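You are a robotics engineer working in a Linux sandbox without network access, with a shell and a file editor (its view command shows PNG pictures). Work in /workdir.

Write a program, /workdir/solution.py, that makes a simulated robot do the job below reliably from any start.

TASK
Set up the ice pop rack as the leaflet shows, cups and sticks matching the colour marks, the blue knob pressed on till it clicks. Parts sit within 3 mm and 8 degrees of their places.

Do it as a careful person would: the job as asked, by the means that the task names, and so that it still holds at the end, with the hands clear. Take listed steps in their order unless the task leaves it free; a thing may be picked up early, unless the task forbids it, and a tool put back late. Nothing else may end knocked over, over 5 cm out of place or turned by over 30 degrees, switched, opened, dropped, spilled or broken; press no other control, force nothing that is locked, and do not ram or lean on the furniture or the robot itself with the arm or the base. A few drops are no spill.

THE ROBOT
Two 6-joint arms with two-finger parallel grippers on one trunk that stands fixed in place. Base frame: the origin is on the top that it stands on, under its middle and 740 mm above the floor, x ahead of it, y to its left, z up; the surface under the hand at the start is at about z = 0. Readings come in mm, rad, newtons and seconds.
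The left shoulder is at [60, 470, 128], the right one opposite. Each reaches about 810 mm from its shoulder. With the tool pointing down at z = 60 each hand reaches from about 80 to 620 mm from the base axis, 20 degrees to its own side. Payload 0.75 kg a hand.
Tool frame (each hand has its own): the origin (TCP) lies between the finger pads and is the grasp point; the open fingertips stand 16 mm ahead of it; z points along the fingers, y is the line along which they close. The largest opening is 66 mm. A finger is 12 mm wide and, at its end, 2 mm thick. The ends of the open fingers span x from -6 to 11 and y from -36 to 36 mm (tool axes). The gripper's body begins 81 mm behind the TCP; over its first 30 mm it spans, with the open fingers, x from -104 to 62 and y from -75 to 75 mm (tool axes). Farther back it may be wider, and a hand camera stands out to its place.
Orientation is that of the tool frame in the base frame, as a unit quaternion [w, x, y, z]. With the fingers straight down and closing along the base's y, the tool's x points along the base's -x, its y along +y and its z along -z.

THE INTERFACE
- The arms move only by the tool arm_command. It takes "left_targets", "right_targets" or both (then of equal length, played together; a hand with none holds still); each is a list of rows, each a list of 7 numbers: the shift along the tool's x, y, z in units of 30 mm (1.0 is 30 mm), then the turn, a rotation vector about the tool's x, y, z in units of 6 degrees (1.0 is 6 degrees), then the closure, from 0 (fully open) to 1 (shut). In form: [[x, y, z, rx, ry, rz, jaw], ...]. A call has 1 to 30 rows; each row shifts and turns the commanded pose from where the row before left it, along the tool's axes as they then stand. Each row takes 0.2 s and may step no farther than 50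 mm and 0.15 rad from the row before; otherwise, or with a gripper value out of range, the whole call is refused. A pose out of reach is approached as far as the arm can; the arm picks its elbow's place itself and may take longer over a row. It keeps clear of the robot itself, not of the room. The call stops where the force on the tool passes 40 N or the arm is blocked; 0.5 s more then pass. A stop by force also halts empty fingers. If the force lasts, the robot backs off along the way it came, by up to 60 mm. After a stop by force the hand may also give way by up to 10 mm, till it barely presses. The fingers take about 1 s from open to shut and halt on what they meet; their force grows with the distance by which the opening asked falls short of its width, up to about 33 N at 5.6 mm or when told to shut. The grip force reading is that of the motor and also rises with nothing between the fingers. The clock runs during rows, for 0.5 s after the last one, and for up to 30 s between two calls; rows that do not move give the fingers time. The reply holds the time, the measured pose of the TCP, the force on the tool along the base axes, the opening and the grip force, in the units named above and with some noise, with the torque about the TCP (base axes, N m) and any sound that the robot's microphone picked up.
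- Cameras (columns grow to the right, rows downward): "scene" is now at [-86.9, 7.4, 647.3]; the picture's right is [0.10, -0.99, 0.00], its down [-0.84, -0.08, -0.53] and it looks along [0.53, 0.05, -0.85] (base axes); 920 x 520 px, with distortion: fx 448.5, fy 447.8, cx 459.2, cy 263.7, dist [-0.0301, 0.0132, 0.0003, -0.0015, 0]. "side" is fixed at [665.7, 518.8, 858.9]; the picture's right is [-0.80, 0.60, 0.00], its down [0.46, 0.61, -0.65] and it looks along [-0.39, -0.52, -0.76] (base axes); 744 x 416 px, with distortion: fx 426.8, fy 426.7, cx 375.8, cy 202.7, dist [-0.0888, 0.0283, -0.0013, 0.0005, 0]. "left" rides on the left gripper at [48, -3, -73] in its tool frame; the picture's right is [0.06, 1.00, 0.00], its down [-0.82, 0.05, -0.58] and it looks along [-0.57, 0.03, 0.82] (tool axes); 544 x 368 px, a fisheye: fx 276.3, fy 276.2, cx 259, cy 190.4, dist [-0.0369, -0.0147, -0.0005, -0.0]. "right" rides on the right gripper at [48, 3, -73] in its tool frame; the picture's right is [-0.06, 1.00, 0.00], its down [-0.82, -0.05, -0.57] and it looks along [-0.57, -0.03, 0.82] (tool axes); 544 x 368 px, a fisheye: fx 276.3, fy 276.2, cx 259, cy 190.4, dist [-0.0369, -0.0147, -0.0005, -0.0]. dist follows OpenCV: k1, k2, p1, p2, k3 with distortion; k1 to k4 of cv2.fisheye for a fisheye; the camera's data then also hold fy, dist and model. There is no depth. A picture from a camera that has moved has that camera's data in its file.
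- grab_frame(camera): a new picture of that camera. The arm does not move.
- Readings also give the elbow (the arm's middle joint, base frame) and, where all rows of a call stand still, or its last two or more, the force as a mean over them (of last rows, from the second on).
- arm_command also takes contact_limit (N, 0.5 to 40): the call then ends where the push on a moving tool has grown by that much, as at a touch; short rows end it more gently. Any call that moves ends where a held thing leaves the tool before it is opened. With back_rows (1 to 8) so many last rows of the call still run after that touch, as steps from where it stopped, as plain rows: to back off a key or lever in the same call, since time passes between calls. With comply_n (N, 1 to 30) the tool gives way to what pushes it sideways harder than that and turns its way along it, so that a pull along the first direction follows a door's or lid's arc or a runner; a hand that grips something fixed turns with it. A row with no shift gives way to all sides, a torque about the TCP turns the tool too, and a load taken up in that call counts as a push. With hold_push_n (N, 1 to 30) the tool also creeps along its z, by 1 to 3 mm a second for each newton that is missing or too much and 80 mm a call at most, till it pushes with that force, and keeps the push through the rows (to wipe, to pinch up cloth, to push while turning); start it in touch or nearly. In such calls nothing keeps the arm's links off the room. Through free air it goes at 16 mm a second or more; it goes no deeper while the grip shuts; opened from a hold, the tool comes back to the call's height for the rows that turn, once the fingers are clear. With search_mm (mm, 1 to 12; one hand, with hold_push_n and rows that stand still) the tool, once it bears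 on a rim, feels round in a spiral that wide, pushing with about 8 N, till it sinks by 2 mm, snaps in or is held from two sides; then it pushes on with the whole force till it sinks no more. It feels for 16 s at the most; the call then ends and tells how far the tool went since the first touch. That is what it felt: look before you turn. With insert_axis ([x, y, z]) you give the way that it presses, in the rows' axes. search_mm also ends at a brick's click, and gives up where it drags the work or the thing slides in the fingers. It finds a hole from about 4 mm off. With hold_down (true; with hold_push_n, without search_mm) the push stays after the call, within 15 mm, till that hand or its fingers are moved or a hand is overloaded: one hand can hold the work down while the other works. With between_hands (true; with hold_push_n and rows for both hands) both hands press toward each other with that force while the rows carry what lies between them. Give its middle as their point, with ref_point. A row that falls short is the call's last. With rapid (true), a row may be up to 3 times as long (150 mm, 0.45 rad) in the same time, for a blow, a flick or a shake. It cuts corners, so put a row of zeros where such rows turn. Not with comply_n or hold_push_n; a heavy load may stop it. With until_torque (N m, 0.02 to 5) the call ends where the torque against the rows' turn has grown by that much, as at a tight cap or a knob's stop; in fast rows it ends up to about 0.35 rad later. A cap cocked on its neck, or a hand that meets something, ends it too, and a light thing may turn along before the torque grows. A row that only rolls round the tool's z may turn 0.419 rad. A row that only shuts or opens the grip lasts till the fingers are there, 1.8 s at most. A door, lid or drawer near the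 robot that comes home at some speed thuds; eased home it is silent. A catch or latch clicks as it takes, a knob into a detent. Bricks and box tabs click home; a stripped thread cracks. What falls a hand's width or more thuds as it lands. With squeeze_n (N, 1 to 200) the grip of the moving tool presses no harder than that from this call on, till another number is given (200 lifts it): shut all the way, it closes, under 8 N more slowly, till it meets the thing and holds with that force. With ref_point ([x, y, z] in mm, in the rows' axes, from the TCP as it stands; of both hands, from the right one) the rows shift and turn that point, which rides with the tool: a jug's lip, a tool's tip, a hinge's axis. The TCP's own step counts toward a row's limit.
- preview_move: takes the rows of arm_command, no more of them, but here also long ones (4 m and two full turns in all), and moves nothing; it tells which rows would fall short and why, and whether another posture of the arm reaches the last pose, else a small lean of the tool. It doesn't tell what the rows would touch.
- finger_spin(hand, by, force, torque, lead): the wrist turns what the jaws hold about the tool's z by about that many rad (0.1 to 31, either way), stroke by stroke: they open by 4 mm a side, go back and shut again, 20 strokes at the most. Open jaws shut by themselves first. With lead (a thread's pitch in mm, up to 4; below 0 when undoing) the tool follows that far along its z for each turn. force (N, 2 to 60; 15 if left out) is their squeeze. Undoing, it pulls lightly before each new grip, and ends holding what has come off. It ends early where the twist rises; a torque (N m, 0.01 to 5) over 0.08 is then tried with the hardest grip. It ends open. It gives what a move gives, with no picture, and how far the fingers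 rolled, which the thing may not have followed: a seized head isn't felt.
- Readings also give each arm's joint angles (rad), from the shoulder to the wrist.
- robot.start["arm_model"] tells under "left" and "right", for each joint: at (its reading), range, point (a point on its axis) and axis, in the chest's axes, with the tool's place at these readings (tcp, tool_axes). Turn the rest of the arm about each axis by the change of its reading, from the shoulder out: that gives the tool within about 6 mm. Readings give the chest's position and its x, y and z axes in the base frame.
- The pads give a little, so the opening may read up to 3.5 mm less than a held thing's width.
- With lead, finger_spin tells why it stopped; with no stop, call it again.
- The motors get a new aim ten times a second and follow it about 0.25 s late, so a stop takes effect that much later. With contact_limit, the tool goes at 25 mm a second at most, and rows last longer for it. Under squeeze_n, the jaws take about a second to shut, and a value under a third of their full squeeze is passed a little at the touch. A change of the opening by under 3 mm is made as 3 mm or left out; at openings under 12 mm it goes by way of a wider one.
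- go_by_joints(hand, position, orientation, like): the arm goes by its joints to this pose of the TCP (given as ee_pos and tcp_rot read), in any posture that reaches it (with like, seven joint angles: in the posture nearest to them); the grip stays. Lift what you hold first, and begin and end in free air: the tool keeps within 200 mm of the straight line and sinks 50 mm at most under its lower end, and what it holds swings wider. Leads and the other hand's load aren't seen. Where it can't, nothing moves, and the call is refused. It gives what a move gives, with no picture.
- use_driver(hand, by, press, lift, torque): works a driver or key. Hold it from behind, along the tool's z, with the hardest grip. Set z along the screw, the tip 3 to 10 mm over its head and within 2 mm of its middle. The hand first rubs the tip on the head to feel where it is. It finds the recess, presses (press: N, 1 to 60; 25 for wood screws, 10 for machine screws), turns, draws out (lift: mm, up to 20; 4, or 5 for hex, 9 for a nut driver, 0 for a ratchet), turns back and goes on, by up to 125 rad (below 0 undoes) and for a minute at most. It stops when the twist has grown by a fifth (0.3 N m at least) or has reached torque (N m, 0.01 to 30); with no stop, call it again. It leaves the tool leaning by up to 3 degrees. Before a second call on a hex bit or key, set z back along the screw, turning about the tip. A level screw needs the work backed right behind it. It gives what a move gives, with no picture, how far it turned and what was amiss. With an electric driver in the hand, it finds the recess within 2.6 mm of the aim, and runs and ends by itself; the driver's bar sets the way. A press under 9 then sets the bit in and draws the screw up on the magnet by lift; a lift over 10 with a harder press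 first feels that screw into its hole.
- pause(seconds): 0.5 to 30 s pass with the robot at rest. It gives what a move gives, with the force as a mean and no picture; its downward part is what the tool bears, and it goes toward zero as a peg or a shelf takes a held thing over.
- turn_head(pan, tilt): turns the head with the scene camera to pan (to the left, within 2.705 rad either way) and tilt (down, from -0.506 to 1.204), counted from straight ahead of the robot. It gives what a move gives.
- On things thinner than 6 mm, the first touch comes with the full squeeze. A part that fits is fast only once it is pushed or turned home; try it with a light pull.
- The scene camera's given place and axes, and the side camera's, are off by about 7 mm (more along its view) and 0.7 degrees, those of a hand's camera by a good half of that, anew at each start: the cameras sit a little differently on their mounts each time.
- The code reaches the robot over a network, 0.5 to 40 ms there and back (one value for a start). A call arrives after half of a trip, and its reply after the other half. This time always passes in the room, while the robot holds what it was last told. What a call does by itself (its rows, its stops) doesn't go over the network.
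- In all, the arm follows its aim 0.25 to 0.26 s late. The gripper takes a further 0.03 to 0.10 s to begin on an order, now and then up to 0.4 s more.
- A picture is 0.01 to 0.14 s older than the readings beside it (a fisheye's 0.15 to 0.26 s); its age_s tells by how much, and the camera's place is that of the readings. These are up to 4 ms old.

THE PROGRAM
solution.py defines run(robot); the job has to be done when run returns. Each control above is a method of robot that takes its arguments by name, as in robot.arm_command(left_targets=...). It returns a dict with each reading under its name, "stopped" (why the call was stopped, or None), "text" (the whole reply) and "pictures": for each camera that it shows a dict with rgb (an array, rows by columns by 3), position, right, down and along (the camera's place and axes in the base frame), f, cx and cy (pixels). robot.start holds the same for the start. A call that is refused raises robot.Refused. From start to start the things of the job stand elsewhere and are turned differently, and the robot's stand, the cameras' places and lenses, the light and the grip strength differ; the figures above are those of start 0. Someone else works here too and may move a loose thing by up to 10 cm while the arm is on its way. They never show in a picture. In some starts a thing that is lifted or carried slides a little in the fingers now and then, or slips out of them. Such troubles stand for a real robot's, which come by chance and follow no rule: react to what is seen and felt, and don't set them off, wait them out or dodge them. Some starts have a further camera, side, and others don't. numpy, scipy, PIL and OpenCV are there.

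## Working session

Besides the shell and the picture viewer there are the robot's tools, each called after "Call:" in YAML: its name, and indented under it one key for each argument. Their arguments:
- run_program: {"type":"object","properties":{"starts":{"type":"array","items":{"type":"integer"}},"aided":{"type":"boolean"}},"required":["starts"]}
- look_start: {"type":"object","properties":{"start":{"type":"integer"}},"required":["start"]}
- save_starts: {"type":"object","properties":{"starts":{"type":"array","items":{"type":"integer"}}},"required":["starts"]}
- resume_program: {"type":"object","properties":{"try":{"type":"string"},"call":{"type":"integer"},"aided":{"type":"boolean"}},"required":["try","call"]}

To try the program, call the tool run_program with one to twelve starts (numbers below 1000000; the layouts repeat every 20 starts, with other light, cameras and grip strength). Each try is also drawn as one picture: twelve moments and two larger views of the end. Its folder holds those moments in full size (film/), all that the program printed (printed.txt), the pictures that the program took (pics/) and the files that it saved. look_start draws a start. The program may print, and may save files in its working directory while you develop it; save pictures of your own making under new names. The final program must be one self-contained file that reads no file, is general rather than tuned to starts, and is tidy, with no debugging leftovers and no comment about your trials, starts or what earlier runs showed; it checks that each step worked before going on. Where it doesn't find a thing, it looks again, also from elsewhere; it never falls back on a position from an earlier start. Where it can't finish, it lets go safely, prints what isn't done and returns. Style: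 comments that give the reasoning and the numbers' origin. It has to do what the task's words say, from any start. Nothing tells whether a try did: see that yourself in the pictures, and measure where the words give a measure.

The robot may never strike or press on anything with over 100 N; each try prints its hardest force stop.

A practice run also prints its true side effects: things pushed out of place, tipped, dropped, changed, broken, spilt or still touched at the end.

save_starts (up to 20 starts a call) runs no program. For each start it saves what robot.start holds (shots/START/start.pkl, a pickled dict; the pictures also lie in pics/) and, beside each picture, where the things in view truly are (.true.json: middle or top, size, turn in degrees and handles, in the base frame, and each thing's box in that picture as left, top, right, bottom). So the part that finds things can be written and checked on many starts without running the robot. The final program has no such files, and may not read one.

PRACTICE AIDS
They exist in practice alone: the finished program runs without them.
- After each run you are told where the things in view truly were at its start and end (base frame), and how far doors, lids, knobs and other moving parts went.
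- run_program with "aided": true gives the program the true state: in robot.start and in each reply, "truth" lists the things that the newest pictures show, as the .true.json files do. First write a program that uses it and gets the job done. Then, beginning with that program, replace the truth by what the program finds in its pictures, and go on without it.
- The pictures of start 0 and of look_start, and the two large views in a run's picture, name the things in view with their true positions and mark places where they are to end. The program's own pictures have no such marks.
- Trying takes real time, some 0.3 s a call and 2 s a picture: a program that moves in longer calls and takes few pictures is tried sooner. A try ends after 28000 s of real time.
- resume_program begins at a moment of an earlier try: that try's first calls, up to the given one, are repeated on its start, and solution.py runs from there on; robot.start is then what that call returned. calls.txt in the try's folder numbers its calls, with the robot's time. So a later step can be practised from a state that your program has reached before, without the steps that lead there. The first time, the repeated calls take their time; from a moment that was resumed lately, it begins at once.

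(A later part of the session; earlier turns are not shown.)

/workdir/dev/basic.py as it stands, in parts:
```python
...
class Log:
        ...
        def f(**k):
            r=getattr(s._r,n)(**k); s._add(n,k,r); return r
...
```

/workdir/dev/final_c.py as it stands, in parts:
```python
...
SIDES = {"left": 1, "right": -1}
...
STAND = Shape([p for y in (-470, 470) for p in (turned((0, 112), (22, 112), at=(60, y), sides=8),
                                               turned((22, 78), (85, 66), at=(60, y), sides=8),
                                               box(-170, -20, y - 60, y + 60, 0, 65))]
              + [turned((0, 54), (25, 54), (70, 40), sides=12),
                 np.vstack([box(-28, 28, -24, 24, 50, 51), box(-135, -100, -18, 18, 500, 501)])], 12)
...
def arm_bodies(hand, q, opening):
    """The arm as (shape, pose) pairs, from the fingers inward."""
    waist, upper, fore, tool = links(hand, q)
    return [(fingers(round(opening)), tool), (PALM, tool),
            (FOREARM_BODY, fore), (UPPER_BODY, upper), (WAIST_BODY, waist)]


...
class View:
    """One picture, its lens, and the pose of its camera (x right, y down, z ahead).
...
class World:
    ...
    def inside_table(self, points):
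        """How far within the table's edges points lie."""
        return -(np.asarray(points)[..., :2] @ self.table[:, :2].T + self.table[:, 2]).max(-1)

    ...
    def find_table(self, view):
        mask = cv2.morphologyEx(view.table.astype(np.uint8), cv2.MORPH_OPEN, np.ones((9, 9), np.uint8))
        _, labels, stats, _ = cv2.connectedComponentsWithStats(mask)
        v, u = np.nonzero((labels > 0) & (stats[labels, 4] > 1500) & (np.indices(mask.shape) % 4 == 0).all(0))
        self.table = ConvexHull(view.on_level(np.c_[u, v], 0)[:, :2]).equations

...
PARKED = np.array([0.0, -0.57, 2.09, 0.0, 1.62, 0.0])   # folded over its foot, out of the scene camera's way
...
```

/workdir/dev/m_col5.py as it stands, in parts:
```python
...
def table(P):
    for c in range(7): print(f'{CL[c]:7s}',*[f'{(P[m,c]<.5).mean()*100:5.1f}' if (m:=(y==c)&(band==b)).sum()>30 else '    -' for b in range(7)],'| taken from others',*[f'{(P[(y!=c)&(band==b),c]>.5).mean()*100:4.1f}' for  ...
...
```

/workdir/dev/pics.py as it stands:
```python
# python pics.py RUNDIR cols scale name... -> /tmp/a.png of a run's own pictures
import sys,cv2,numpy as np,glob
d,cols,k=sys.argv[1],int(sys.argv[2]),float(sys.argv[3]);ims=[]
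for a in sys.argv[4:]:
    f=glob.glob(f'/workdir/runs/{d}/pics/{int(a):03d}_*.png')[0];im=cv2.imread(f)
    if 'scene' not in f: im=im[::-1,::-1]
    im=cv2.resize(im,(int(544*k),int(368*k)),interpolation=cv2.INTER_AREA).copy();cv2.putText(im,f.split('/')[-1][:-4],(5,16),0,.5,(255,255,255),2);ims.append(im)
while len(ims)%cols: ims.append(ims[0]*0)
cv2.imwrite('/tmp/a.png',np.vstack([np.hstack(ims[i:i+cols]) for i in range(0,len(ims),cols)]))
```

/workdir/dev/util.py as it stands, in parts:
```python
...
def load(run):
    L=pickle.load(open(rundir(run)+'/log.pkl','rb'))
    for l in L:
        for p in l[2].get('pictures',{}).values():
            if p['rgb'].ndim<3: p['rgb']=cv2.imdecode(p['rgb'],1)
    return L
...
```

View /tmp/a.png

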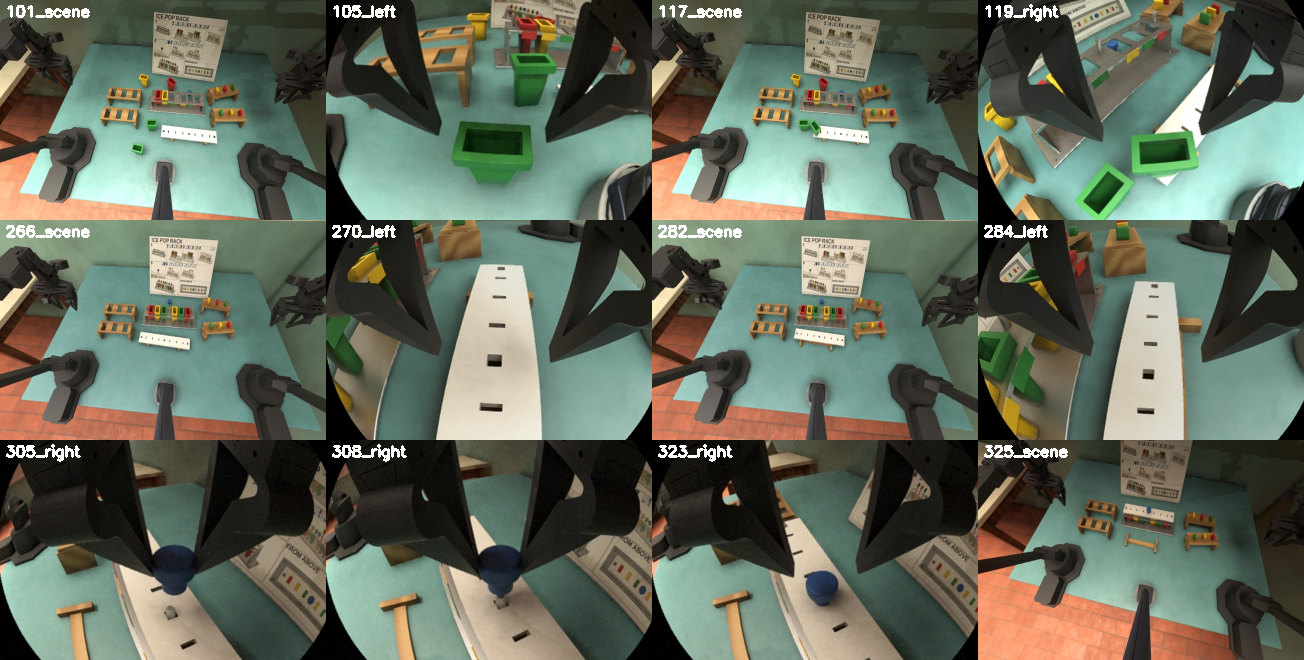

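```bash
cd /workdir; for d in 044_start203 045_start223; do echo -n "$d head pictures: "; ls runs/$d/pics | grep -c "scene.png"; python - <<E
import glob
L=[l.split() for l in open('/workdir/runs/$d/calls.txt')]
g=[l for l in L if l[3]=='grab_frame']
P=[p for p in sorted(glob.glob('/workdir/runs/$d/pics/*.png')) if not p.split('/')[-1].startswith('000')]
print([(round(float(l[1])),p.split('/')[-1][:3]) for l,p in zip(g,P) if 'scene' in p])
E
done; cmp solution.py dev/final_c.py; sed -n 1,14p solution.py; sed -n '/^# -* planning\|^# -* choosing\|^# -* plan/,$p' solution.py | head -5; grep -v '#D$' src/70_plan.py
```

```text
044_start203 head pictures: 20
[(9, '006'), (101, '059'), (143, '084'), (203, '129'), (246, '162'), (292, '200'), (335, '232'), (389, '268'), (437, '306'), (472, '334'), (516, '367'), (563, '404'), (609, '439'), (653, '473'), (722, '531'), (760, '560'), (802, '593'), (853, '635'), (879, '650')]
045_start223 head pictures: 23
[(8, '006'), (114, '066'), (155, '091'), (211, '133'), (260, '171'), (301, '202'), (344, '234'), (363, '239'), (384, '244'), (406, '249'), (462, '286'), (503, '316'), (544, '348'), (589, '382'), (632, '415'), (702, '476'), (742, '507'), (798, '551'), (859, '602'), (905, '638'), (947, '668'), (973, '683')]
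"""Set up the ice pop rack."""
import collections
import contextlib
import functools
import itertools

import cv2
import numpy as np
from numpy.linalg import norm
from scipy.optimize import least_squares
from scipy.spatial import ConvexHull
from scipy.spatial.transform import Rotation

# ---------------------------------------------------------------- geometry
# ---------------------------------------------------------------- choosing grasps and ways

# `tool` is the tool's pose in the part's frame. `lean` turns it about the line along which the fingers close,
# from straight above the part; where it is positive the hand camera is underneath.
Grasp = collections.namedtuple("Grasp", "tool width opening lean cost")
# ---------------------------------------------------------------- choosing grasps and ways

# `tool` is the tool's pose in the part's frame. `lean` turns it about the line along which the fingers close,
# from straight above the part; where it is positive the hand camera is underneath.
Grasp = collections.namedtuple("Grasp", "tool width opening lean cost")


def grasps(kind, holds):
    """Each hold is (closing axis, width, z of the faces' middle, how far the tips pass that, cost)."""
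    found = []
    for (axis, width, z, depth, cost), lean in itertools.product(holds, range(-170, 181, 10)):
        closing = np.eye(3)[axis]
        R = np.column_stack([np.cross(closing, -UP), closing, -UP]) @ rot_y(-lean * DEG)
        tool = pose(z * UP + depth * R[:, 2] - R @ PAD, R)
        if clearance([(PALM, tool)], [(kind.hull, np.eye(4))]) > 0:
            found.append(Grasp(tool, width, min(width + 14, WIDEST), lean * DEG, cost))
    return found


# The tips stop short of a flange's or a handle's lower edge, since that comes to lie on the rack.
GRASPS = {CUP: grasps(CUP, [(0, 52, -5.5, 3, 0), (1, 32, -5.5, 3, 0.8), (0, 42, -52, 2, 2), (1, 22, -52, 2, 2)]),
          STICK: grasps(STICK, [(0, 24, -14, 6, 0), (0, 24, -14, 3, 0.5), (0, 24, -14, 0, 1.5), (1, 12, -12, 4, 1.5),
                                (0, 10.8, -45, 3, 3), (0, 10.8, -70, 3, 3.5)]),
          KNOB: grasps(KNOB, [(0, 26, -5.7, 6, 0), (0, 26, -5.7, 2, 1), (0, 17, -19, 2, 2)]),
          GUIDE: grasps(GUIDE, [(0, 56, -4, 7, 0), (0, 56, -4, 2.5, 1)])}
STANDOFF = 55.0   # from here the hand camera sees a part whole, between the open fingers
PARKED = np.array([0.0, -0.57, 2.09, 0.0, 1.62, 0.0])   # folded over its foot, out of the scene camera's way

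# One carry: the poses of the tool as it takes the part, and of the part as it is let go.
Carry = collections.namedtuple("Carry", "arm grasp tool place end cost")


def tool_pose(at, camera_side, lean):
    """The tool pointing down with its camera toward a heading, and leaning that way."""
    return pose(at, rot_z(camera_side) @ rot_x(np.pi) @ rot_y(-lean))


def awkwardness(hand, tool, rise):
    """What it costs to work at a pose, coming along the fingers or from `rise` above; infinite out of reach.
    Near a straight elbow half a mm takes 20 mrad at the joints, and the arm gets jerky."""
    lean = np.arccos(np.clip(-tool[2, 2], -1, 1))
    if lean > 65 * DEG or abs(tool[2, 1]) > 0.6:
        return np.inf
    q = joints_for(hand, tool)
    room, elbow = leeway(q), q[2]
    for other in (backed_off(tool, STANDOFF), shifted(tool, rise * UP)):
        there = joints_for(hand, other)
        room, elbow = min(room, leeway(there)), min(elbow, there[2])
        if room < 0.06 or np.abs(there - q).max() > 1.2:
            return np.inf
    return ((lean / (40 * DEG)) ** 4 + 2 * max(0.3 - room, 0) + 12 * max(0.9 - elbow, 0) ** 2
            + 0.1 * abs(q[5]) + 0.2 * abs(q[3]))


class Place:
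    """A pose in which a part stands or could be put down, and what each grasp costs there."""

    def __init__(self, world, thing, T, holder=None, penalty=0.0):
        self.world, self.kind, self.T, self.holder, self.penalty = world, thing.kind, T, holder, penalty
        self.others = world.bodies([thing]) + [(STAND, np.eye(4))]
        # `rise` is the lift that takes the part 10 mm clear of all that is under and beside it.
        # A stick that stands has its blade in a slot, whether that has been seen or not.
        beside, least = world.bodies([thing, world.leaflet]), 66 if thing.kind is STICK and tilt(T) < 7 * DEG else 30
        self.rise = next((h for h in range(least, 140, 4)
                          if clearance([(self.kind.hull, shifted(T, h * UP))], beside, 10) >= 10), 140)
        self.reached, self.cleared = {}, {}

    def reachable(self, arm):
        """{index of a grasp: [(cost, the part's pose)]} by reach and lean alone."""
        if arm not in self.reached:
            self.reached[arm] = found = {}
            for (i, grasp), T in itertools.product(enumerate(GRASPS[self.kind]), self.kind.alike(self.T)):
                tool = T @ grasp.tool
                cost = awkwardness(arm.hand, tool, self.rise)
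                if cost < np.inf and self.world.is_indoors(tool):
                    if self.holder and self.kind in LEAN_COSTS:
                        cost += np.interp(grasp.lean / DEG, *LEAN_COSTS[self.kind])
                    found.setdefault(i, []).append((cost + self.world.bad_luck(tool), T))
        return self.reached[arm]

    def cost(self, arm, i):
        """(cost, the part's pose) of grasp i with clearances counted in; the cost is infinite where it collides."""
        if (arm, i) not in self.cleared:
            grasp, best = GRASPS[self.kind][i], (np.inf, None)
            for cost, T in sorted(self.reachable(arm).get(i, ()), key=lambda c: c[0]):
                if cost < best[0]:
                    room = room_for(arm, T @ grasp.tool, grasp.opening, self.others)
                    best = min(best, (cost + 0.25 * max(7 - room, 0) if room > 0.5 else np.inf, T), key=lambda c: c[0])
            self.cleared[arm, i] = best
        return self.cleared[arm, i]


def room_for(arm, tool, opening, others):
    """The least clearance of the open hand at a pose and on its way there. The table's level is known
    three times as well as the places of things."""
    room = 7.0
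    for back in (0, 20, STANDOFF):
        bodies = arm_bodies(arm.hand, joints_for(arm.hand, backed_off(tool, back)), opening)
        room = min(room, max(lowest(bodies[:3]) * np.array([1, 3])), arm_clearance(bodies, others, 7))
        if room < 0:
            break
    return room


def best_carry(arms, start, end):
    """The cheapest way to take a part from one place to another in one grip, or None."""
    if not arms:
        return None
    options = []
    for arm in arms:
        here, there = start.reachable(arm), end.reachable(arm)
        options += [(GRASPS[start.kind][i].cost + min(c for c, _ in here[i]) + min(c for c, _ in there[i]), arm, i)
                    for i in here if i in there]
    best = None
    for bound, arm, i in sorted(options, key=lambda o: o[0]):
        if best and bound >= best.cost:
            break
        grasp, (take, T) = GRASPS[start.kind][i], start.cost(arm, i)
        if take < np.inf:
            put, at = end.cost(arm, i)
            if put < np.inf and (not best or grasp.cost + take + put < best.cost):
                best = Carry(arm, grasp, T @ grasp.tool, end, at, grasp.cost + take + put)
    return best


def openness(world, thing, points):
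    """How far points on the table are from everything but that thing, and their worth as places for it:
    that room up to 90 mm, less what they lie beyond the easy reach of either arm."""
    points = np.c_[points[:, :2], np.full(len(points), 40)]
    room = np.minimum(world.inside_table(points) - 60, STAND.distance(points) - 30)
    for shape, T in world.bodies([thing]):
        edges = ConvexHull(apply(T, shape.corners)[:, :2]).equations
        room = np.minimum(room, (points[:, :2] @ edges[:, :2].T + edges[:, 2]).max(1))
    reach = np.max([norm(points - shoulder(hand), axis=1) for hand in SIDES], 0)
    return room, np.minimum(room, 90) - 0.5 * np.maximum(reach - 540, 0)


def free_spots(world, thing, count=5):
    grid = np.array(list(itertools.product(range(90, 520, 20), range(-400, 401, 20))))
    room, worth = openness(world, thing, grid)
    worth[room < thing.kind.hull.half[:2].max() + 22] = -np.inf
    spots = []
    while len(spots) < count and worth.max() > -np.inf:
        spots.append(grid[worth.argmax()])
        worth[norm(grid - spots[-1], axis=1) < 70] = -np.inf
    return spots


def stopovers(world, thing, lying):
    """Places where a part can be put down to be taken anew: standing ones, or lying ones too."""
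    kind, places = thing.kind, []
    if kind is STICK:
        # A stick stands only in a slot, and one in a slot of its own colour would be a step out of turn.
        for holder, T in world.sockets(STICK, [thing]):
            y = apply(inv(world.rack.T), T[:3, 3])[1]
            own = holder is world.guide and world.marks[np.abs(np.array(SLOTS) - y).argmin()] == thing.colour
            if not own and not world.strays_at(thing, T):
                places.append(Place(world, thing, T, holder, 1.5))
    for R, rarity in kind.lies if lying else kind.lies[:1]:
        upright = R[2, 2] > 0.999
        if upright or lying and abs(R[2, 2]) < 0.35:
            span = 2 * np.pi / kind.spins if upright else 2 * np.pi
            for xy, yaw in itertools.product(free_spots(world, thing), np.arange(0, span - 0.01, 30 * DEG)):
                places.append(Place(world, thing, kind.resting(rot_z(yaw) @ R, xy), None, 1 + rarity))
    return places


def best_route(world, arms, thing, goal):
    """The carries that take a part to the goal at least cost, by way of up to two stopovers; or None."""
    def total(route):
        return sum(c.cost + c.place.penalty + 2 for c in route)

    start = Place(world, thing, world.settled(thing))
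    direct = best_carry(arms, start, goal)
    routes = [[direct]] if direct else []
    for lying in (False, True):
        if routes and min(map(total, routes)) < (12 if lying else 5.5):
            break
        places = stopovers(world, thing, lying)
        lasts = {p: best_carry(arms, p, goal) for p in places}
        lasts = sorted(((c.cost, p, c) for p, c in lasts.items() if c), key=lambda l: l[0])
        routes += [[first, last] for _, p, last in lasts[:16] if (first := best_carry(arms, start, p))]
        if lying and min(map(total, routes), default=np.inf) > 16:
            firsts = sorted((c for p in places if (c := best_carry(arms, start, p))), key=lambda c: c.cost)
            routes += [[first, second, last] for first in firsts[:12] for _, p, last in lasts[:10]
                       if (second := best_carry(arms, first.place, p))]
    return min(routes, key=total, default=None)


def best_way_aside(world, arms, thing):
    """The cheapest carry that takes a part to some other place; or None."""
    start = Place(world, thing, world.settled(thing))
    carries = [best_carry(arms, start, p) for p in stopovers(world, thing, True) if gap(p.T, start.T)[0] > 15]
    return min(filter(None, carries), key=lambda c: c.cost + c.place.penalty, default=None)


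def top_of(kind, T):
    """The highest point of a part over the middle of its flange, handle or cap."""
    above = apply(T, kind.hull.pieces[0].mean(0)) + 200 * UP
    return above - UP * kind.hull.ray_entry(apply(inv(T), above), -T[2:3, :3]).min()


def best_drag(world, arms, thing):
    """The arm, the tool's pose and the shift that draw a part farthest into the open; or None."""
    T, others = world.settled(thing), world.bodies([thing]) + [(STAND, np.eye(4))]
    hull, tips = thing.kind.hull, top_of(thing.kind, T)

    def room(by):
        return clearance([(hull, shifted(T, by + 2 * UP))], others, 5)

    shifts, least = [], room(0) - 1.5
    for angle in np.arange(0, 360, 15) * DEG:
        steps = (far * rot_z(angle)[:, 0] for far in range(15, 181, 15))
        shifts += list(itertools.takewhile(lambda by: room(by) > least, steps))[1:]
    tools = [shifted(tool := tool_pose(tips, side * DEG, lean * DEG), -tool[:3, :3] @ PAD)
             for side, lean in itertools.product(range(0, 360, 15), range(-45, 46, 15))]

    def cost(arm, tool):
        cost = awkwardness(arm.hand, tool, 30) + world.bad_luck(tool)
        return cost if cost < np.inf and world.is_indoors(tool) and room_for(arm, tool, 0, others) > 3 else np.inf

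    starts = sorted(((cost(arm, tool), arm, tool) for arm in arms for tool in tools), key=lambda s: s[0])
    starts = [s for s in starts[:25] if s[0] < np.inf]
    for by in sorted(shifts, key=lambda by: 0.1 * norm(by) - openness(world, thing, (tips + by)[None])[1][0]):
        for _, arm, tool in starts:
            if all(cost(arm, shifted(tool, share * by)) < np.inf for share in (1, 0.66, 0.33)):
                return arm, tool, by
    return None


def raised(hand, q, by):
    """The angles that lift the tool straight up as far as the arm can, and by the shoulder alone for the rest."""
    tool = tool_at(hand, q)
    for lift in range(by, 0, -20):
        there = joints_for(hand, shifted(tool, lift * UP))
        if leeway(there) > 0 and np.abs(there - q).max() < 1:
            q, by = there, by - lift
            break
    return swung(hand, q, by)


def way_between(arm, goal, opening, others):
    """Joint angles, a row apart, that take the arm to the goal clear of everything; or None."""
    def state(q):
        bodies = arm.bodies(q, opening)
        return bodies[0][1][:3, 3], arm_clearance(bodies, others, 25), lowest(bodies[:3] + bodies[5:])

    def is_clear(q, margin, height):
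        # Near its ends the way may be as tight and as low as they are.
        at, room, low = state(q)
        return (room > min(margin, *(r + 0.006 * margin * norm(at - p) for p, r, _ in ends)) - 3
                and low > min(height, *(z + 0.7 * norm((at - p)[:2]) for p, _, z in ends)) - 8)

    def rows(a, b):
        far, turn = gap(tool_at(arm.hand, a), tool_at(arm.hand, b))
        count = 1 + int(max(far / 32, turn / 0.11, np.abs(b - a).max() / 0.11))
        return list(np.linspace(a, b, count + 1)[1:])

    start = arm.q
    ends = state(start), state(goal)
    folded = np.r_[(start[0] + goal[0]) / 2, PARKED[1:5], (start[5] + goal[5]) / 2]
    vias = [], [folded], [raised(arm.hand, folded, 100)]
    heights = sorted(itertools.product((0, 50, 100, 170), repeat=2), key=sum)
    # A good way keeps 25 mm off what is known, and 110 mm up, over any part that someone may have moved.
    for (margin, height), via, (up, down) in itertools.product(((25, 110), (12, 40)), vias, heights):
        corners = ([start] + [raised(arm.hand, start, up)] * (up > 0) + via
                   + [raised(arm.hand, goal, down)] * (down > 0) + [goal])
        path = [q for a, b in zip(corners, corners[1:]) for q in rows(a, b)]
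        if all(is_clear(q, margin, height) for q in path[2::3] + path[::3] + path[1::3]):
            # The last row is cut up so that the arm eases in.
            before = ([start] + path)[-2]
            return path[:-1] + [before + share * (goal - before) for share in (0.6, 0.9, 1)]
    return None
```

```bash
cd /workdir; ls runs/045_start223/pics | grep png | awk -F_ '$1>=234 && $1<=256' | tr '\n' ' '; dev/py pics.py 045_start223 3 0.8 $(ls runs/045_start223/pics | grep png | awk -F_ '$1>=234 && $1<=254 {print $1+0}')
```

```text
234_scene.png 236_left.png 239_scene.png 241_left.png 244_scene.png 246_left.png 249_scene.png 252_left.png 254_left.png 
```

View /tmp/a.png

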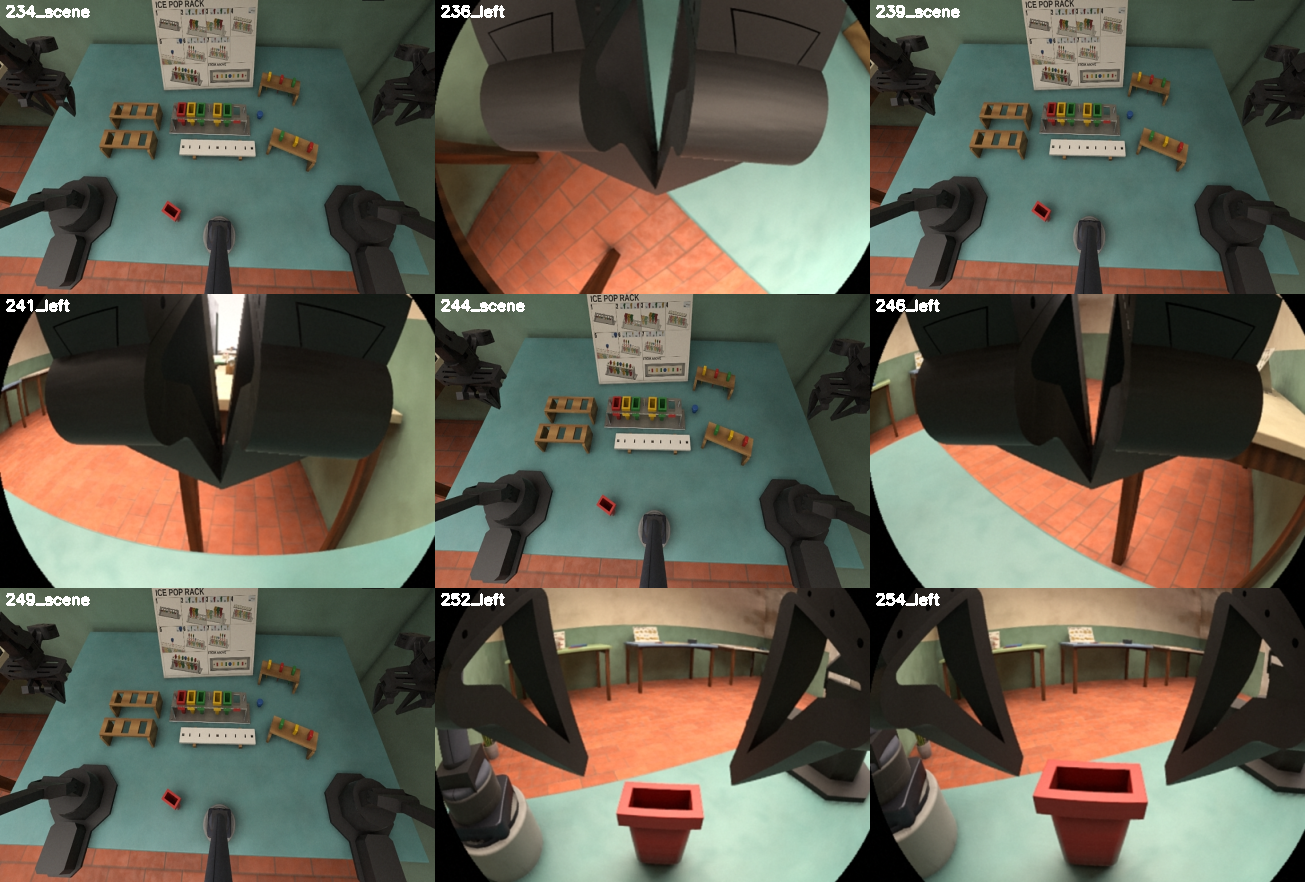

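```bash
cd /workdir; cat dev/lib.py dev/t_survey.py; cat runs/045_start223/pics/236_left.json; echo; cat runs/045_start223/pics/241_left.json; sed -n '/^class Patch/,$p' src/40_fit.py
```

```text
import os; os.environ["OPENBLAS_NUM_THREADS"]="1"
import glob as _g
for _f in sorted(_g.glob('/workdir/src/*.py')): exec(compile(open(_f).read(),_f,'exec'))
exec(open('/workdir/dev/hooks.py').read());_D['dir']=None
from util import *
np.set_printoptions(suppress=True,linewidth=200,precision=2)
def overlay(sights,scale=2,flip=True,crop=None):
    v=sights[0][0];im=cv2.resize(v.rgb,None,fx=scale,fy=scale,interpolation=cv2.INTER_CUBIC)
    for s in sights:
        e=Edges(s,3)
        if not len(e.points): continue
        g,b=e.choose(s.seen,1.0)
        for p,bb in zip(e.start,b):
            cv2.circle(im,tuple(int(round(x)) for x in ((p+.5)*scale-.5)*8),7,(255,0,255) if bb<.3 else (0,0,255),-1,cv2.LINE_AA,3)
    if crop is not None: im=im[max(0,int(crop[1]*scale)):int(crop[3]*scale),max(0,int(crop[0]*scale)):int(crop[2]*scale)]
    return im[::-1,::-1] if flip and v.fisheye else im
def painted(v):
    col=dict(table=(0,90,90),pale=(220,220,220),wood=(150,90,20),red=(255,0,0),yellow=(255,255,0),green=(0,255,0),blue=(0,80,255))
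    return sum(v.paint(c)[...,None]*np.array(k) for c,k in col.items()).clip(0,255).astype(np.uint8)
from basic import q2R
def read_pose(r,h): return pose(r[h+'_ee_pos'],Rotation.from_quat(np.roll(r[h+'_tcp_rot'],-1)).as_matrix())
def start(i): return pickle.load(open(f'/workdir/shots/{i}/start.pkl','rb'))
def truth(i):
    T={}
    for f in glob.glob(f'/workdir/shots/{i}/pics/*.true.json'):
        for t in json.load(open(f))['things']: T[(t['name'],tuple(t['centre']))]=t
    return list(T.values())
import sys,time
from lib import *
NAMES={'ice pop cup':'cup','ice pop stick':'stick','lock knob':'knob','stick guide':'guide','cup rest':'cup rest','stick rest':'stick rest'}
def compare(w,T,tol=14):
    out=[];used=set()
    for t in T:
        k=next((v for n,v in NAMES.items() if t['name'].endswith(n)),None)
        if k is None: continue
        c=[x for x in w.loose if x.kind.name==k and x.T is not None and (k not in('cup','stick') or t['name'].startswith(x.colour))]
        x=min(c,key=lambda x:norm(x.middle-t['centre']),default=None)
        if x is None or norm(x.middle-t['centre'])>40: out.append(f"MISS {t['name']} {t['centre']}");continue
        used.add(x);dy=wrap(heading(x.T[:,1])-t['yaw']*DEG,np.pi)/DEG;dt=tilt(x.T)/DEG-t['tilt']
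        if norm(x.middle-t['centre'])>tol or (abs(dy)>10 and k!='knob' and not t['tilt']) or abs(dt)>6: out.append(f"off {t['name']} {np.round(x.middle-t['centre'])} yaw {dy:.0f} tilt {tilt(x.T)/DEG:.0f}/{t['tilt']}")
    out+=[f"EXTRA {x} {np.round(x.middle)}" for x in w.loose if x.T is not None and x not in used and 'rest' not in x.kind.name]
    out+=[f"no {x}" for x in w.rests if x.T is None]
    return out
def draw(w,v,scale=1.5,crop=None): return overlay([sight(v,t.kind.shape,t.T,w.covers(v,[t]),None) for t in w.known()],scale,crop=crop)
if __name__=='__main__':
  ims=[]
  for i in map(int,sys.argv[1:]):
    t0=time.time();s=start(i);w=World()
    v=View(s['pictures']['scene'],[(STAND,np.eye(4))]+[b for h in SIDES for b in arm_bodies(h,joints_read(h,s),66)])
    w.find_table(v);ok=w.find_rack(v)
    if not ok: print(i,'NO RACK');continue
    ok=w.find_leaflet(v);t1=time.time()
    if not ok: print(i,'NO LEAFLET');continue
    w.update(v)
    ys=np.arange(-1000,1000,5.);xs=np.arange(-300,1300,5.);a=ys[w.inside_table(np.c_[ys*0+400,ys])>0];b=xs[w.inside_table(np.c_[xs,xs*0-200])>0]
    print(i,''.join(c[0] for c in w.marks),np.round(w.rack.T[:2,3]),round(heading(w.rack.T[:,0])/DEG,1),'leaf',np.round(w.leaflet.T[:2,3]),round(heading(w.leaflet.T[:,0])/DEG),'table',a[0],a[-1],b[0],b[-1],f'{t1-t0:.1f}+{time.time()-t1:.1f}s',*compare(w,truth(i),22),sep=' ; ',flush=True)
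    ims.append(draw(w,v,1.5,(150,50,820,450)))
  sheet(ims[:4],2)
{"position": [349.5, 737.8, 175.0], "right": [0.7157, 0.6983, -0.0094], "down": [0.6963, -0.7124, 0.0871], "along": [0.0541, -0.0689, -0.9961], "f": 276.3, "cx": 259.0, "cy": 190.4, "fy": 276.2, "dist": [-0.0369, -0.0147, -0.0005, -0.0], "model": "fisheye", "age_s": 0.23}
{"position": [323.1, 651.1, 133.2], "right": [-1.0, 0.0018, 0.007], "down": [0.0071, 0.426, 0.9047], "along": [-0.0013, 0.9047, -0.426], "f": 276.3, "cx": 259.0, "cy": 190.4, "fy": 276.2, "dist": [-0.0369, -0.0147, -0.0005, -0.0], "model": "fisheye", "age_s": 0.225}class Patch:
    """A square of a picture on a grid of up to 81 x 81 rays: where a colour shows, and how far off the known
    things are. Pixels that are not `free` belong to another thing of that colour and tell nothing."""

    def __init__(self, view, colour, free, centre, half, covers):
        self.view, self.eye = view, view.T[:3, 3]
        self.step = max(1.0, half / 40)
        self.size = 2 * int(half / self.step) + 1
        self.corner = centre - self.step * (self.size // 2)
        pixels = self.corner + self.step * np.stack(np.meshgrid(*2 * [np.arange(self.size)]), -1)
        self.counts = view.shows(pixels) & (sample(free.astype(np.float32), pixels) > 0.5)
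        self.paint = sample(view.paint(colour), pixels) * self.counts
        self.rays = view.rays(pixels)
        self.depth = np.full((self.size, self.size), np.inf)
        for shape, T in covers:
            self.depth = np.minimum(self.depth, self.depths(shape, T))

    def depths(self, shape, T):
        to_middle = apply(T, shape.middle) - self.eye
        near = norm(np.cross(self.rays, to_middle), axis=1) < shape.radius
        depths = np.full(len(self.rays), np.inf)
        if near.any():
            depths[near] = shape.ray_entry(apply(inv(T), self.eye), self.rays[near] @ T[:3, :3]).min(1)
        return depths.reshape(self.size, self.size)

    def match(self, shape, T):
        depths = self.depths(shape, T)
        shown = (depths < self.depth + 2) & self.counts
        whole = np.isfinite(depths)
        gain = (2 * self.paint[shown] - 1).sum() - self.paint[grown(shown, 2) & ~whole].sum()
        core = shown & ~grown(~whole | (depths > self.depth + 2), 1)
        rim = grown(shown, 3) & ~grown(whole, 1) & self.counts
        quality = self.paint[core].sum() / (core.sum() + 1) - self.paint[rim].sum() / (rim.sum() + 1)
        return Match(*self.step ** 2 * np.array([whole.sum(), shown.sum(), gain]), quality)

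    def slide(self, shape, T, reach):
        """Shift the shape on its level, by up to `reach` pixels, to where its outline takes in most colour.
        Gives the gain in pixels and the pose."""
        middle = apply(T, shape.middle)
        corners = ((self.view.pixels(apply(T, shape.corners)) - self.corner) / self.step * 4).astype(np.int32)
        outline = np.zeros((self.size, self.size), np.float32)
        for piece in np.split(corners, np.cumsum([len(p) for p in shape.pieces[:-1]])):
            cv2.fillConvexPoly(outline, cv2.convexHull(piece), 1, shift=2)
        value = self.paint - (1 - self.paint) * self.counts * (self.depth > norm(middle - self.eye))
        n = max(1, int(reach / self.step))
        gain = cv2.matchTemplate(np.pad(value.astype(np.float32), n), outline, cv2.TM_CCORR)
        by = np.array(cv2.minMaxLoc(gain)[3]) - n
        there = self.view.on_level(self.view.pixels(middle) + by * self.step, middle[2])[0]
        return gain.max() * self.step ** 2, shifted(T, there - middle)
```

View /workdir/runs/045_start223/pics/234_scene.png

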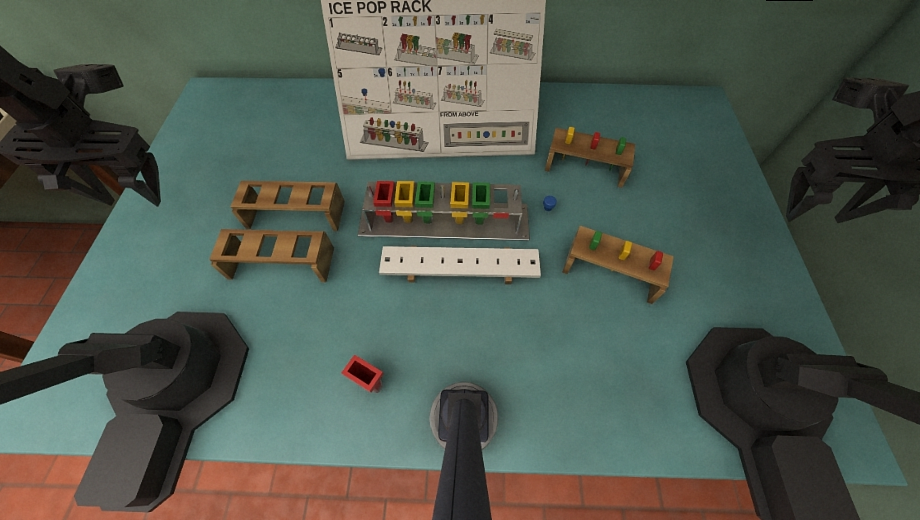

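```bash
cd /workdir; cat > dev/t_table.py <<'E'
# python t_table.py RUN... : the table's outline from the first head picture of each try
import sys
from lib import *
def pic(f):
    d=json.load(open(f[:-3]+'json'));d['rgb']=cv2.imread(f)[...,::-1];return d
def scenes(d): return [f for f in sorted(glob.glob(d+'/pics/*_scene.png')) if not f.split('/')[-1].startswith('000')]
PARK=[(STAND,np.eye(4))]+[b for h in SIDES for b in arm_bodies(h,PARKED,66)]
def extent(w):
    ys=np.arange(-2000,2000,5.);xs=np.arange(-500,2300,5.);out=[]
    for x in (100,600):
        a=ys[w.inside_table(np.c_[ys*0+x,ys])>0];out+=[a[0],a[-1]]
    b=xs[w.inside_table(np.c_[xs,xs*0-400])>0];return np.array(out+[b[0],b[-1]])
if __name__=='__main__':
  E=[]
  for r in sys.argv[1:]:
    for d in sorted(glob.glob(f'/workdir/runs/{int(r):03d}_start*')):
        if not scenes(d): continue
        v=View(pic(scenes(d)[0]),PARK);w=World();w.find_table(v);E.append((d.split('/')[-1],extent(w)))
  M=np.median([e for _,e in E],0);print(len(E),'median',M,'5/95',np.percentile([e for _,e in E],[5,95],axis=0).tolist())
  for n,e in E:
    if np.abs(e-M).max()>60: print(n,e)
E
dev/py t_table.py 16 19 22 23 24 28 29 38 40 44 45
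```

```text
108 median [-712.5  707.5 -780.   790.   -65.  1195. ] 5/95 [[-887.75, 557.5, -1309.25, 636.75, -133.25, 856.75], [-556.75, 859.7499999999999, -631.75, 1363.9999999999995, 41.499999999999915, 1681.5]]
022_start60 [ -855.   700. -1085.   875.  -160.  1135.]
022_start63 [ -740.   735. -1075.   735.   -70.  1195.]
022_start66 [-575.  695. -780.  910.   35. 1610.]
022_start68 [ -730.   680. -1065.   770.   -25.  1730.]
022_start69 [-750.  630. -800.  635.  -70. 1100.]
022_start70 [-670.  640. -850.  735.  -15. 1275.]
022_start72 [ -900.   650. -1360.   725.   -65.  1440.]
022_start73 [-855.  510. -845.  650.  -65.  945.]
022_start75 [-640.  770. -650.  820.  -55.  935.]
022_start76 [ -735.   695. -1135.   745.   -10.  1190.]
022_start77 [-700.  700. -695.  705. -120.  855.]
022_start78 [-640.  755. -645.  860.  -60. 1420.]
023_start80 [-740.  640. -740.  640. -115.  830.]
023_start81 [-565.  765. -835. 1165.   35. 1685.]
023_start82 [ -865.   705. -1200.   880.  -135.  1500.]
023_start83 [-480.  815. -710. 1105.   55. 1590.]
023_start84 [-680.  700. -845.  745.  -75. 1190.]
023_start85 [ -855.   680. -1275.   775.   -65.  1710.]
023_start87 [-690.  700. -845.  995.  -80. 1155.]
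023_start91 [-650.  660. -835.  695.  -50. 1215.]
023_start94 [-625.  760. -625.  755.  -95. 1000.]
023_start96 [-425.  765. -625.  770.   95. 1035.]
023_start98 [-555.  790. -655.  880.    5. 1285.]
023_start99 [-590.  730. -765.  895.  -60. 1020.]
024_start102 [-720.  660. -750.  660.  -75. 1160.]
024_start103 [ -855.   750. -1525.   800.   -65.  1210.]
024_start106 [-750.  645. -760.  655.  -35.  845.]
024_start107 [ -765.   745. -1060.  1120.  -105.  1410.]
024_start108 [ -840.   670. -1150.   745.  -125.  1285.]
024_start109 [-730.  645. -725.  645.  -75.  870.]
024_start110 [-715.  880. -780. 1650.   10. 1170.]
024_start112 [ -850.   620. -1245.   625.   -55.  1615.]
024_start113 [-865.  450. -870.  550.  -65.  920.]
024_start115 [ -860.   750. -1235.  1030.  -135.  1465.]
024_start117 [-675.  710. -675.  715. -105. 1100.]
028_start120 [-785.  660. -895.  735. -120. 1225.]
028_start123 [-640.  740. -635.  820.  -65. 1185.]
028_start124 [-715.  730. -725.  810.  -45. 1620.]
028_start125 [-750.  630. -755.  640.  -60.  880.]
028_start126 [-755.  655. -810.  735.  -70. 1415.]
028_start129 [-705.  765. -890. 1120.  -65. 1350.]
028_start131 [ -905.   655. -1325.   720.   -70.  1675.]
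028_start132 [-780.  640. -780.  655.  -60. 1235.]
028_start133 [-845.  485. -850.  555.  -65.  910.]
028_start134 [-630.  775. -620.  870. -125. 1045.]
028_start136 [-645.  750. -635.  755.  -70. 1165.]
028_start138 [-590.  745. -660.  815.  -25. 1195.]
029_start140 [-670.  695. -755.  805.  -50.  970.]
029_start141 [ -865.   645. -1280.   735.   -55.  1640.]
029_start142 [ -830.   715. -1155.   940.   -70.  1645.]
029_start143 [-645.  745. -655.  805.  -55. 1200.]
029_start144 [-705.  695. -700.  690. -125. 1090.]
029_start147 [ -935.   640. -1160.   775.  -115.   880.]
029_start148 [-760.  635. -765.  640.  -70.  845.]
029_start150 [-705.  635. -765.  645.  -40. 1170.]
029_start155 [ -965.   800. -1360.  1125.  -155.  1605.]
029_start156 [-350.  820. -660. 1060.  115. 1625.]
029_start157 [-700.  730. -730.  865.  -70. 1520.]
029_start159 [ -725.   930. -1055.  1595.     5.  1610.]
038_start160 [-630.  725. -780.  920.  -55. 1165.]
038_start161 [-635.  635. -760.  640.   20.  865.]
038_start163 [-640.  750. -645.  755.  -70.  840.]
038_start165 [-720.  745. -895. 1075.  -50. 1535.]
038_start166 [-745.  635. -750.  640.  -70.  840.]
038_start169 [-745.  720. -785. 1030.  -65. 1045.]
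038_start171 [-600.  650. -745.  665.   45.  985.]
038_start173 [-855.  440. -855.  610.  -80. 1080.]
038_start174 [-650. 1055. -605. 1840.  -60. 1065.]
038_start176 [-655.  760. -670.  860.  -55. 1555.]
038_start178 [-505.  765. -690.  855.   60. 1695.]
038_start179 [-560.  745. -690.  905.   -5. 1320.]
040_start162 [ -770.   675. -1175.   760.   -20.  1635.]
040_start164 [-635.  740. -745.  840.   10. 1600.]
040_start167 [-720.  660. -850.  840. -110. 1065.]
040_start168 [ -795.   655. -1145.   730.   -60.  1675.]
040_start170 [ -780.   830. -1140.  1385.   -35.  1675.]
040_start172 [-775.  695. -790.  870.  -70. 1255.]
040_start175 [-535. 1060. -640. 1995.   60. 1175.]
040_start177 [-690.  735. -735.  815. -110. 1125.]
040_start183 [-630.  755. -630.  760.  -60.  860.]
040_start184 [-710.  745. -790.  895. -130.  975.]
040_start196 [-575.  990. -650. 1685.   20. 1700.]
040_start198 [-685.  795. -930. 1180.  -25. 1640.]
044_start200 [-730.  650. -735.  650. -110.  860.]
044_start201 [-690.  705. -790.  930.  -70. 1260.]
044_start202 [-750.  590. -760.  880.  -60. 1065.]
044_start203 [-650.  735. -655.  795.  -55. 1205.]
044_start204 [-685.  735. -785.  870. -105. 1135.]
044_start205 [-700.  650. -785.  735.  -50. 1020.]
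044_start206 [-750.  645. -760.  650.  -80. 1175.]
044_start207 [-1055.   540. -1570.   915.  -190.  1665.]
044_start208 [-685.  645. -755.  660.  -50. 1175.]
044_start209 [-760.  655. -770.  655.  -65.  945.]
044_start210 [-705.  765. -910. 1110.  -30. 1780.]
044_start211 [-725.  650. -750.  655.  -65. 1040.]
045_start212 [ -865.   670. -1235.   745.   -70.  1540.]
045_start213 [ -965.   475. -1480.   530.   -65.  1080.]
045_start214 [-665.  800. -655.  885. -135. 1210.]
045_start215 [-685.  775. -810.  860.  -65. 1270.]
045_start216 [ -820.   705. -1185.   960.  -125.  1340.]
045_start217 [-720.  865. -725. 1315.  -95. 1345.]
045_start219 [ -800.   850. -1085.  1325.   -90.  1655.]
045_start223 [-665.  765. -705.  915.  -70. 1240.]
045_start234 [-635.  755. -635.  760. -105. 1095.]
045_start236 [-585.  755. -645.  770.   10. 1060.]
045_start238 [-630.  750. -625.  750.  -75. 1150.]
```

```bash
cd /workdir; cat > dev/_t.py <<'E'
from t_table import *
ims=[]
for d in '045_start223 029_start156 040_start175 044_start207 023_start96 038_start174'.split():
    v=View(pic(scenes('/workdir/runs/'+d)[0]),PARK)
    mask = cv2.morphologyEx(v.table.astype(np.uint8), cv2.MORPH_OPEN, np.ones((9, 9), np.uint8))
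    im=v.rgb.copy();cs,_=cv2.findContours(mask,cv2.RETR_LIST,cv2.CHAIN_APPROX_NONE);cv2.drawContours(im,cs,-1,(255,0,255),2)
    ims.append(cv2.resize(im,None,fx=.7,fy=.7,interpolation=cv2.INTER_AREA)[...,::-1])
cv2.imwrite('/tmp/a.png',np.vstack([np.hstack(ims[i:i+2]) for i in range(0,6,2)]))
E
dev/py _t.py; grep -n "\.table\|inside_table\|is_indoors" src/*.py | cut -c1-170
```

```text
src/30_view.py:57:            self.table = (red < 0.75) & (red > 0.45) & (blue > 0.82) & (blue < 1.18) & (g > 40)
src/30_view.py:58:            if (white := self.table & (g < 240)).mean() > 0.03:
src/50_world.py:43:        self.table = None     # the table's edges, as rows of outward normal and offset
src/50_world.py:56:    def inside_table(self, points):
src/50_world.py:58:        return -(np.asarray(points)[..., :2] @ self.table[:, :2].T + self.table[:, 2]).max(-1)
src/50_world.py:60:    def is_indoors(self, tool):
src/50_world.py:62:        return (self.inside_table(apply(tool, [(0, 0, -80), (0, 0, -HAND)])) > (110, 45)).all()
src/50_world.py:95:        mask = cv2.morphologyEx(view.table.astype(np.uint8), cv2.MORPH_OPEN, np.ones((9, 9), np.uint8))
src/50_world.py:98:        self.table = ConvexHull(view.on_level(np.c_[u, v], 0)[:, :2]).equations
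src/50_world.py:154:        over_table = cv2.resize((self.inside_table(view.ground) > 25).astype(np.uint8), (view.width, view.height))
src/50_world.py:197:            if ahead > 70 and self.inside_table(xy) > 0:
src/50_world.py:258:        points = points[(points[:, 2] > 0) & (points[:, 2] < 110) & (self.inside_table(points) > 0)]
src/70_plan.py:75:                if cost < np.inf and self.world.is_indoors(tool):
src/70_plan.py:130:    room = np.minimum(world.inside_table(points) - 60, STAND.distance(points) - 30)
src/70_plan.py:220:        return cost if cost < np.inf and world.is_indoors(tool) and room_for(arm, tool, 0, others) > 3 else np.inf
src/80_job.py:71:        return (leeway(q) > 0.1 and lowest(bodies[:3]) > 110 and self.world.is_indoors(tool)
src/80_job.py:164:        grid = grid[(world.inside_table(grid) > 30) & (STAND.distance(grid) > 10)]
```

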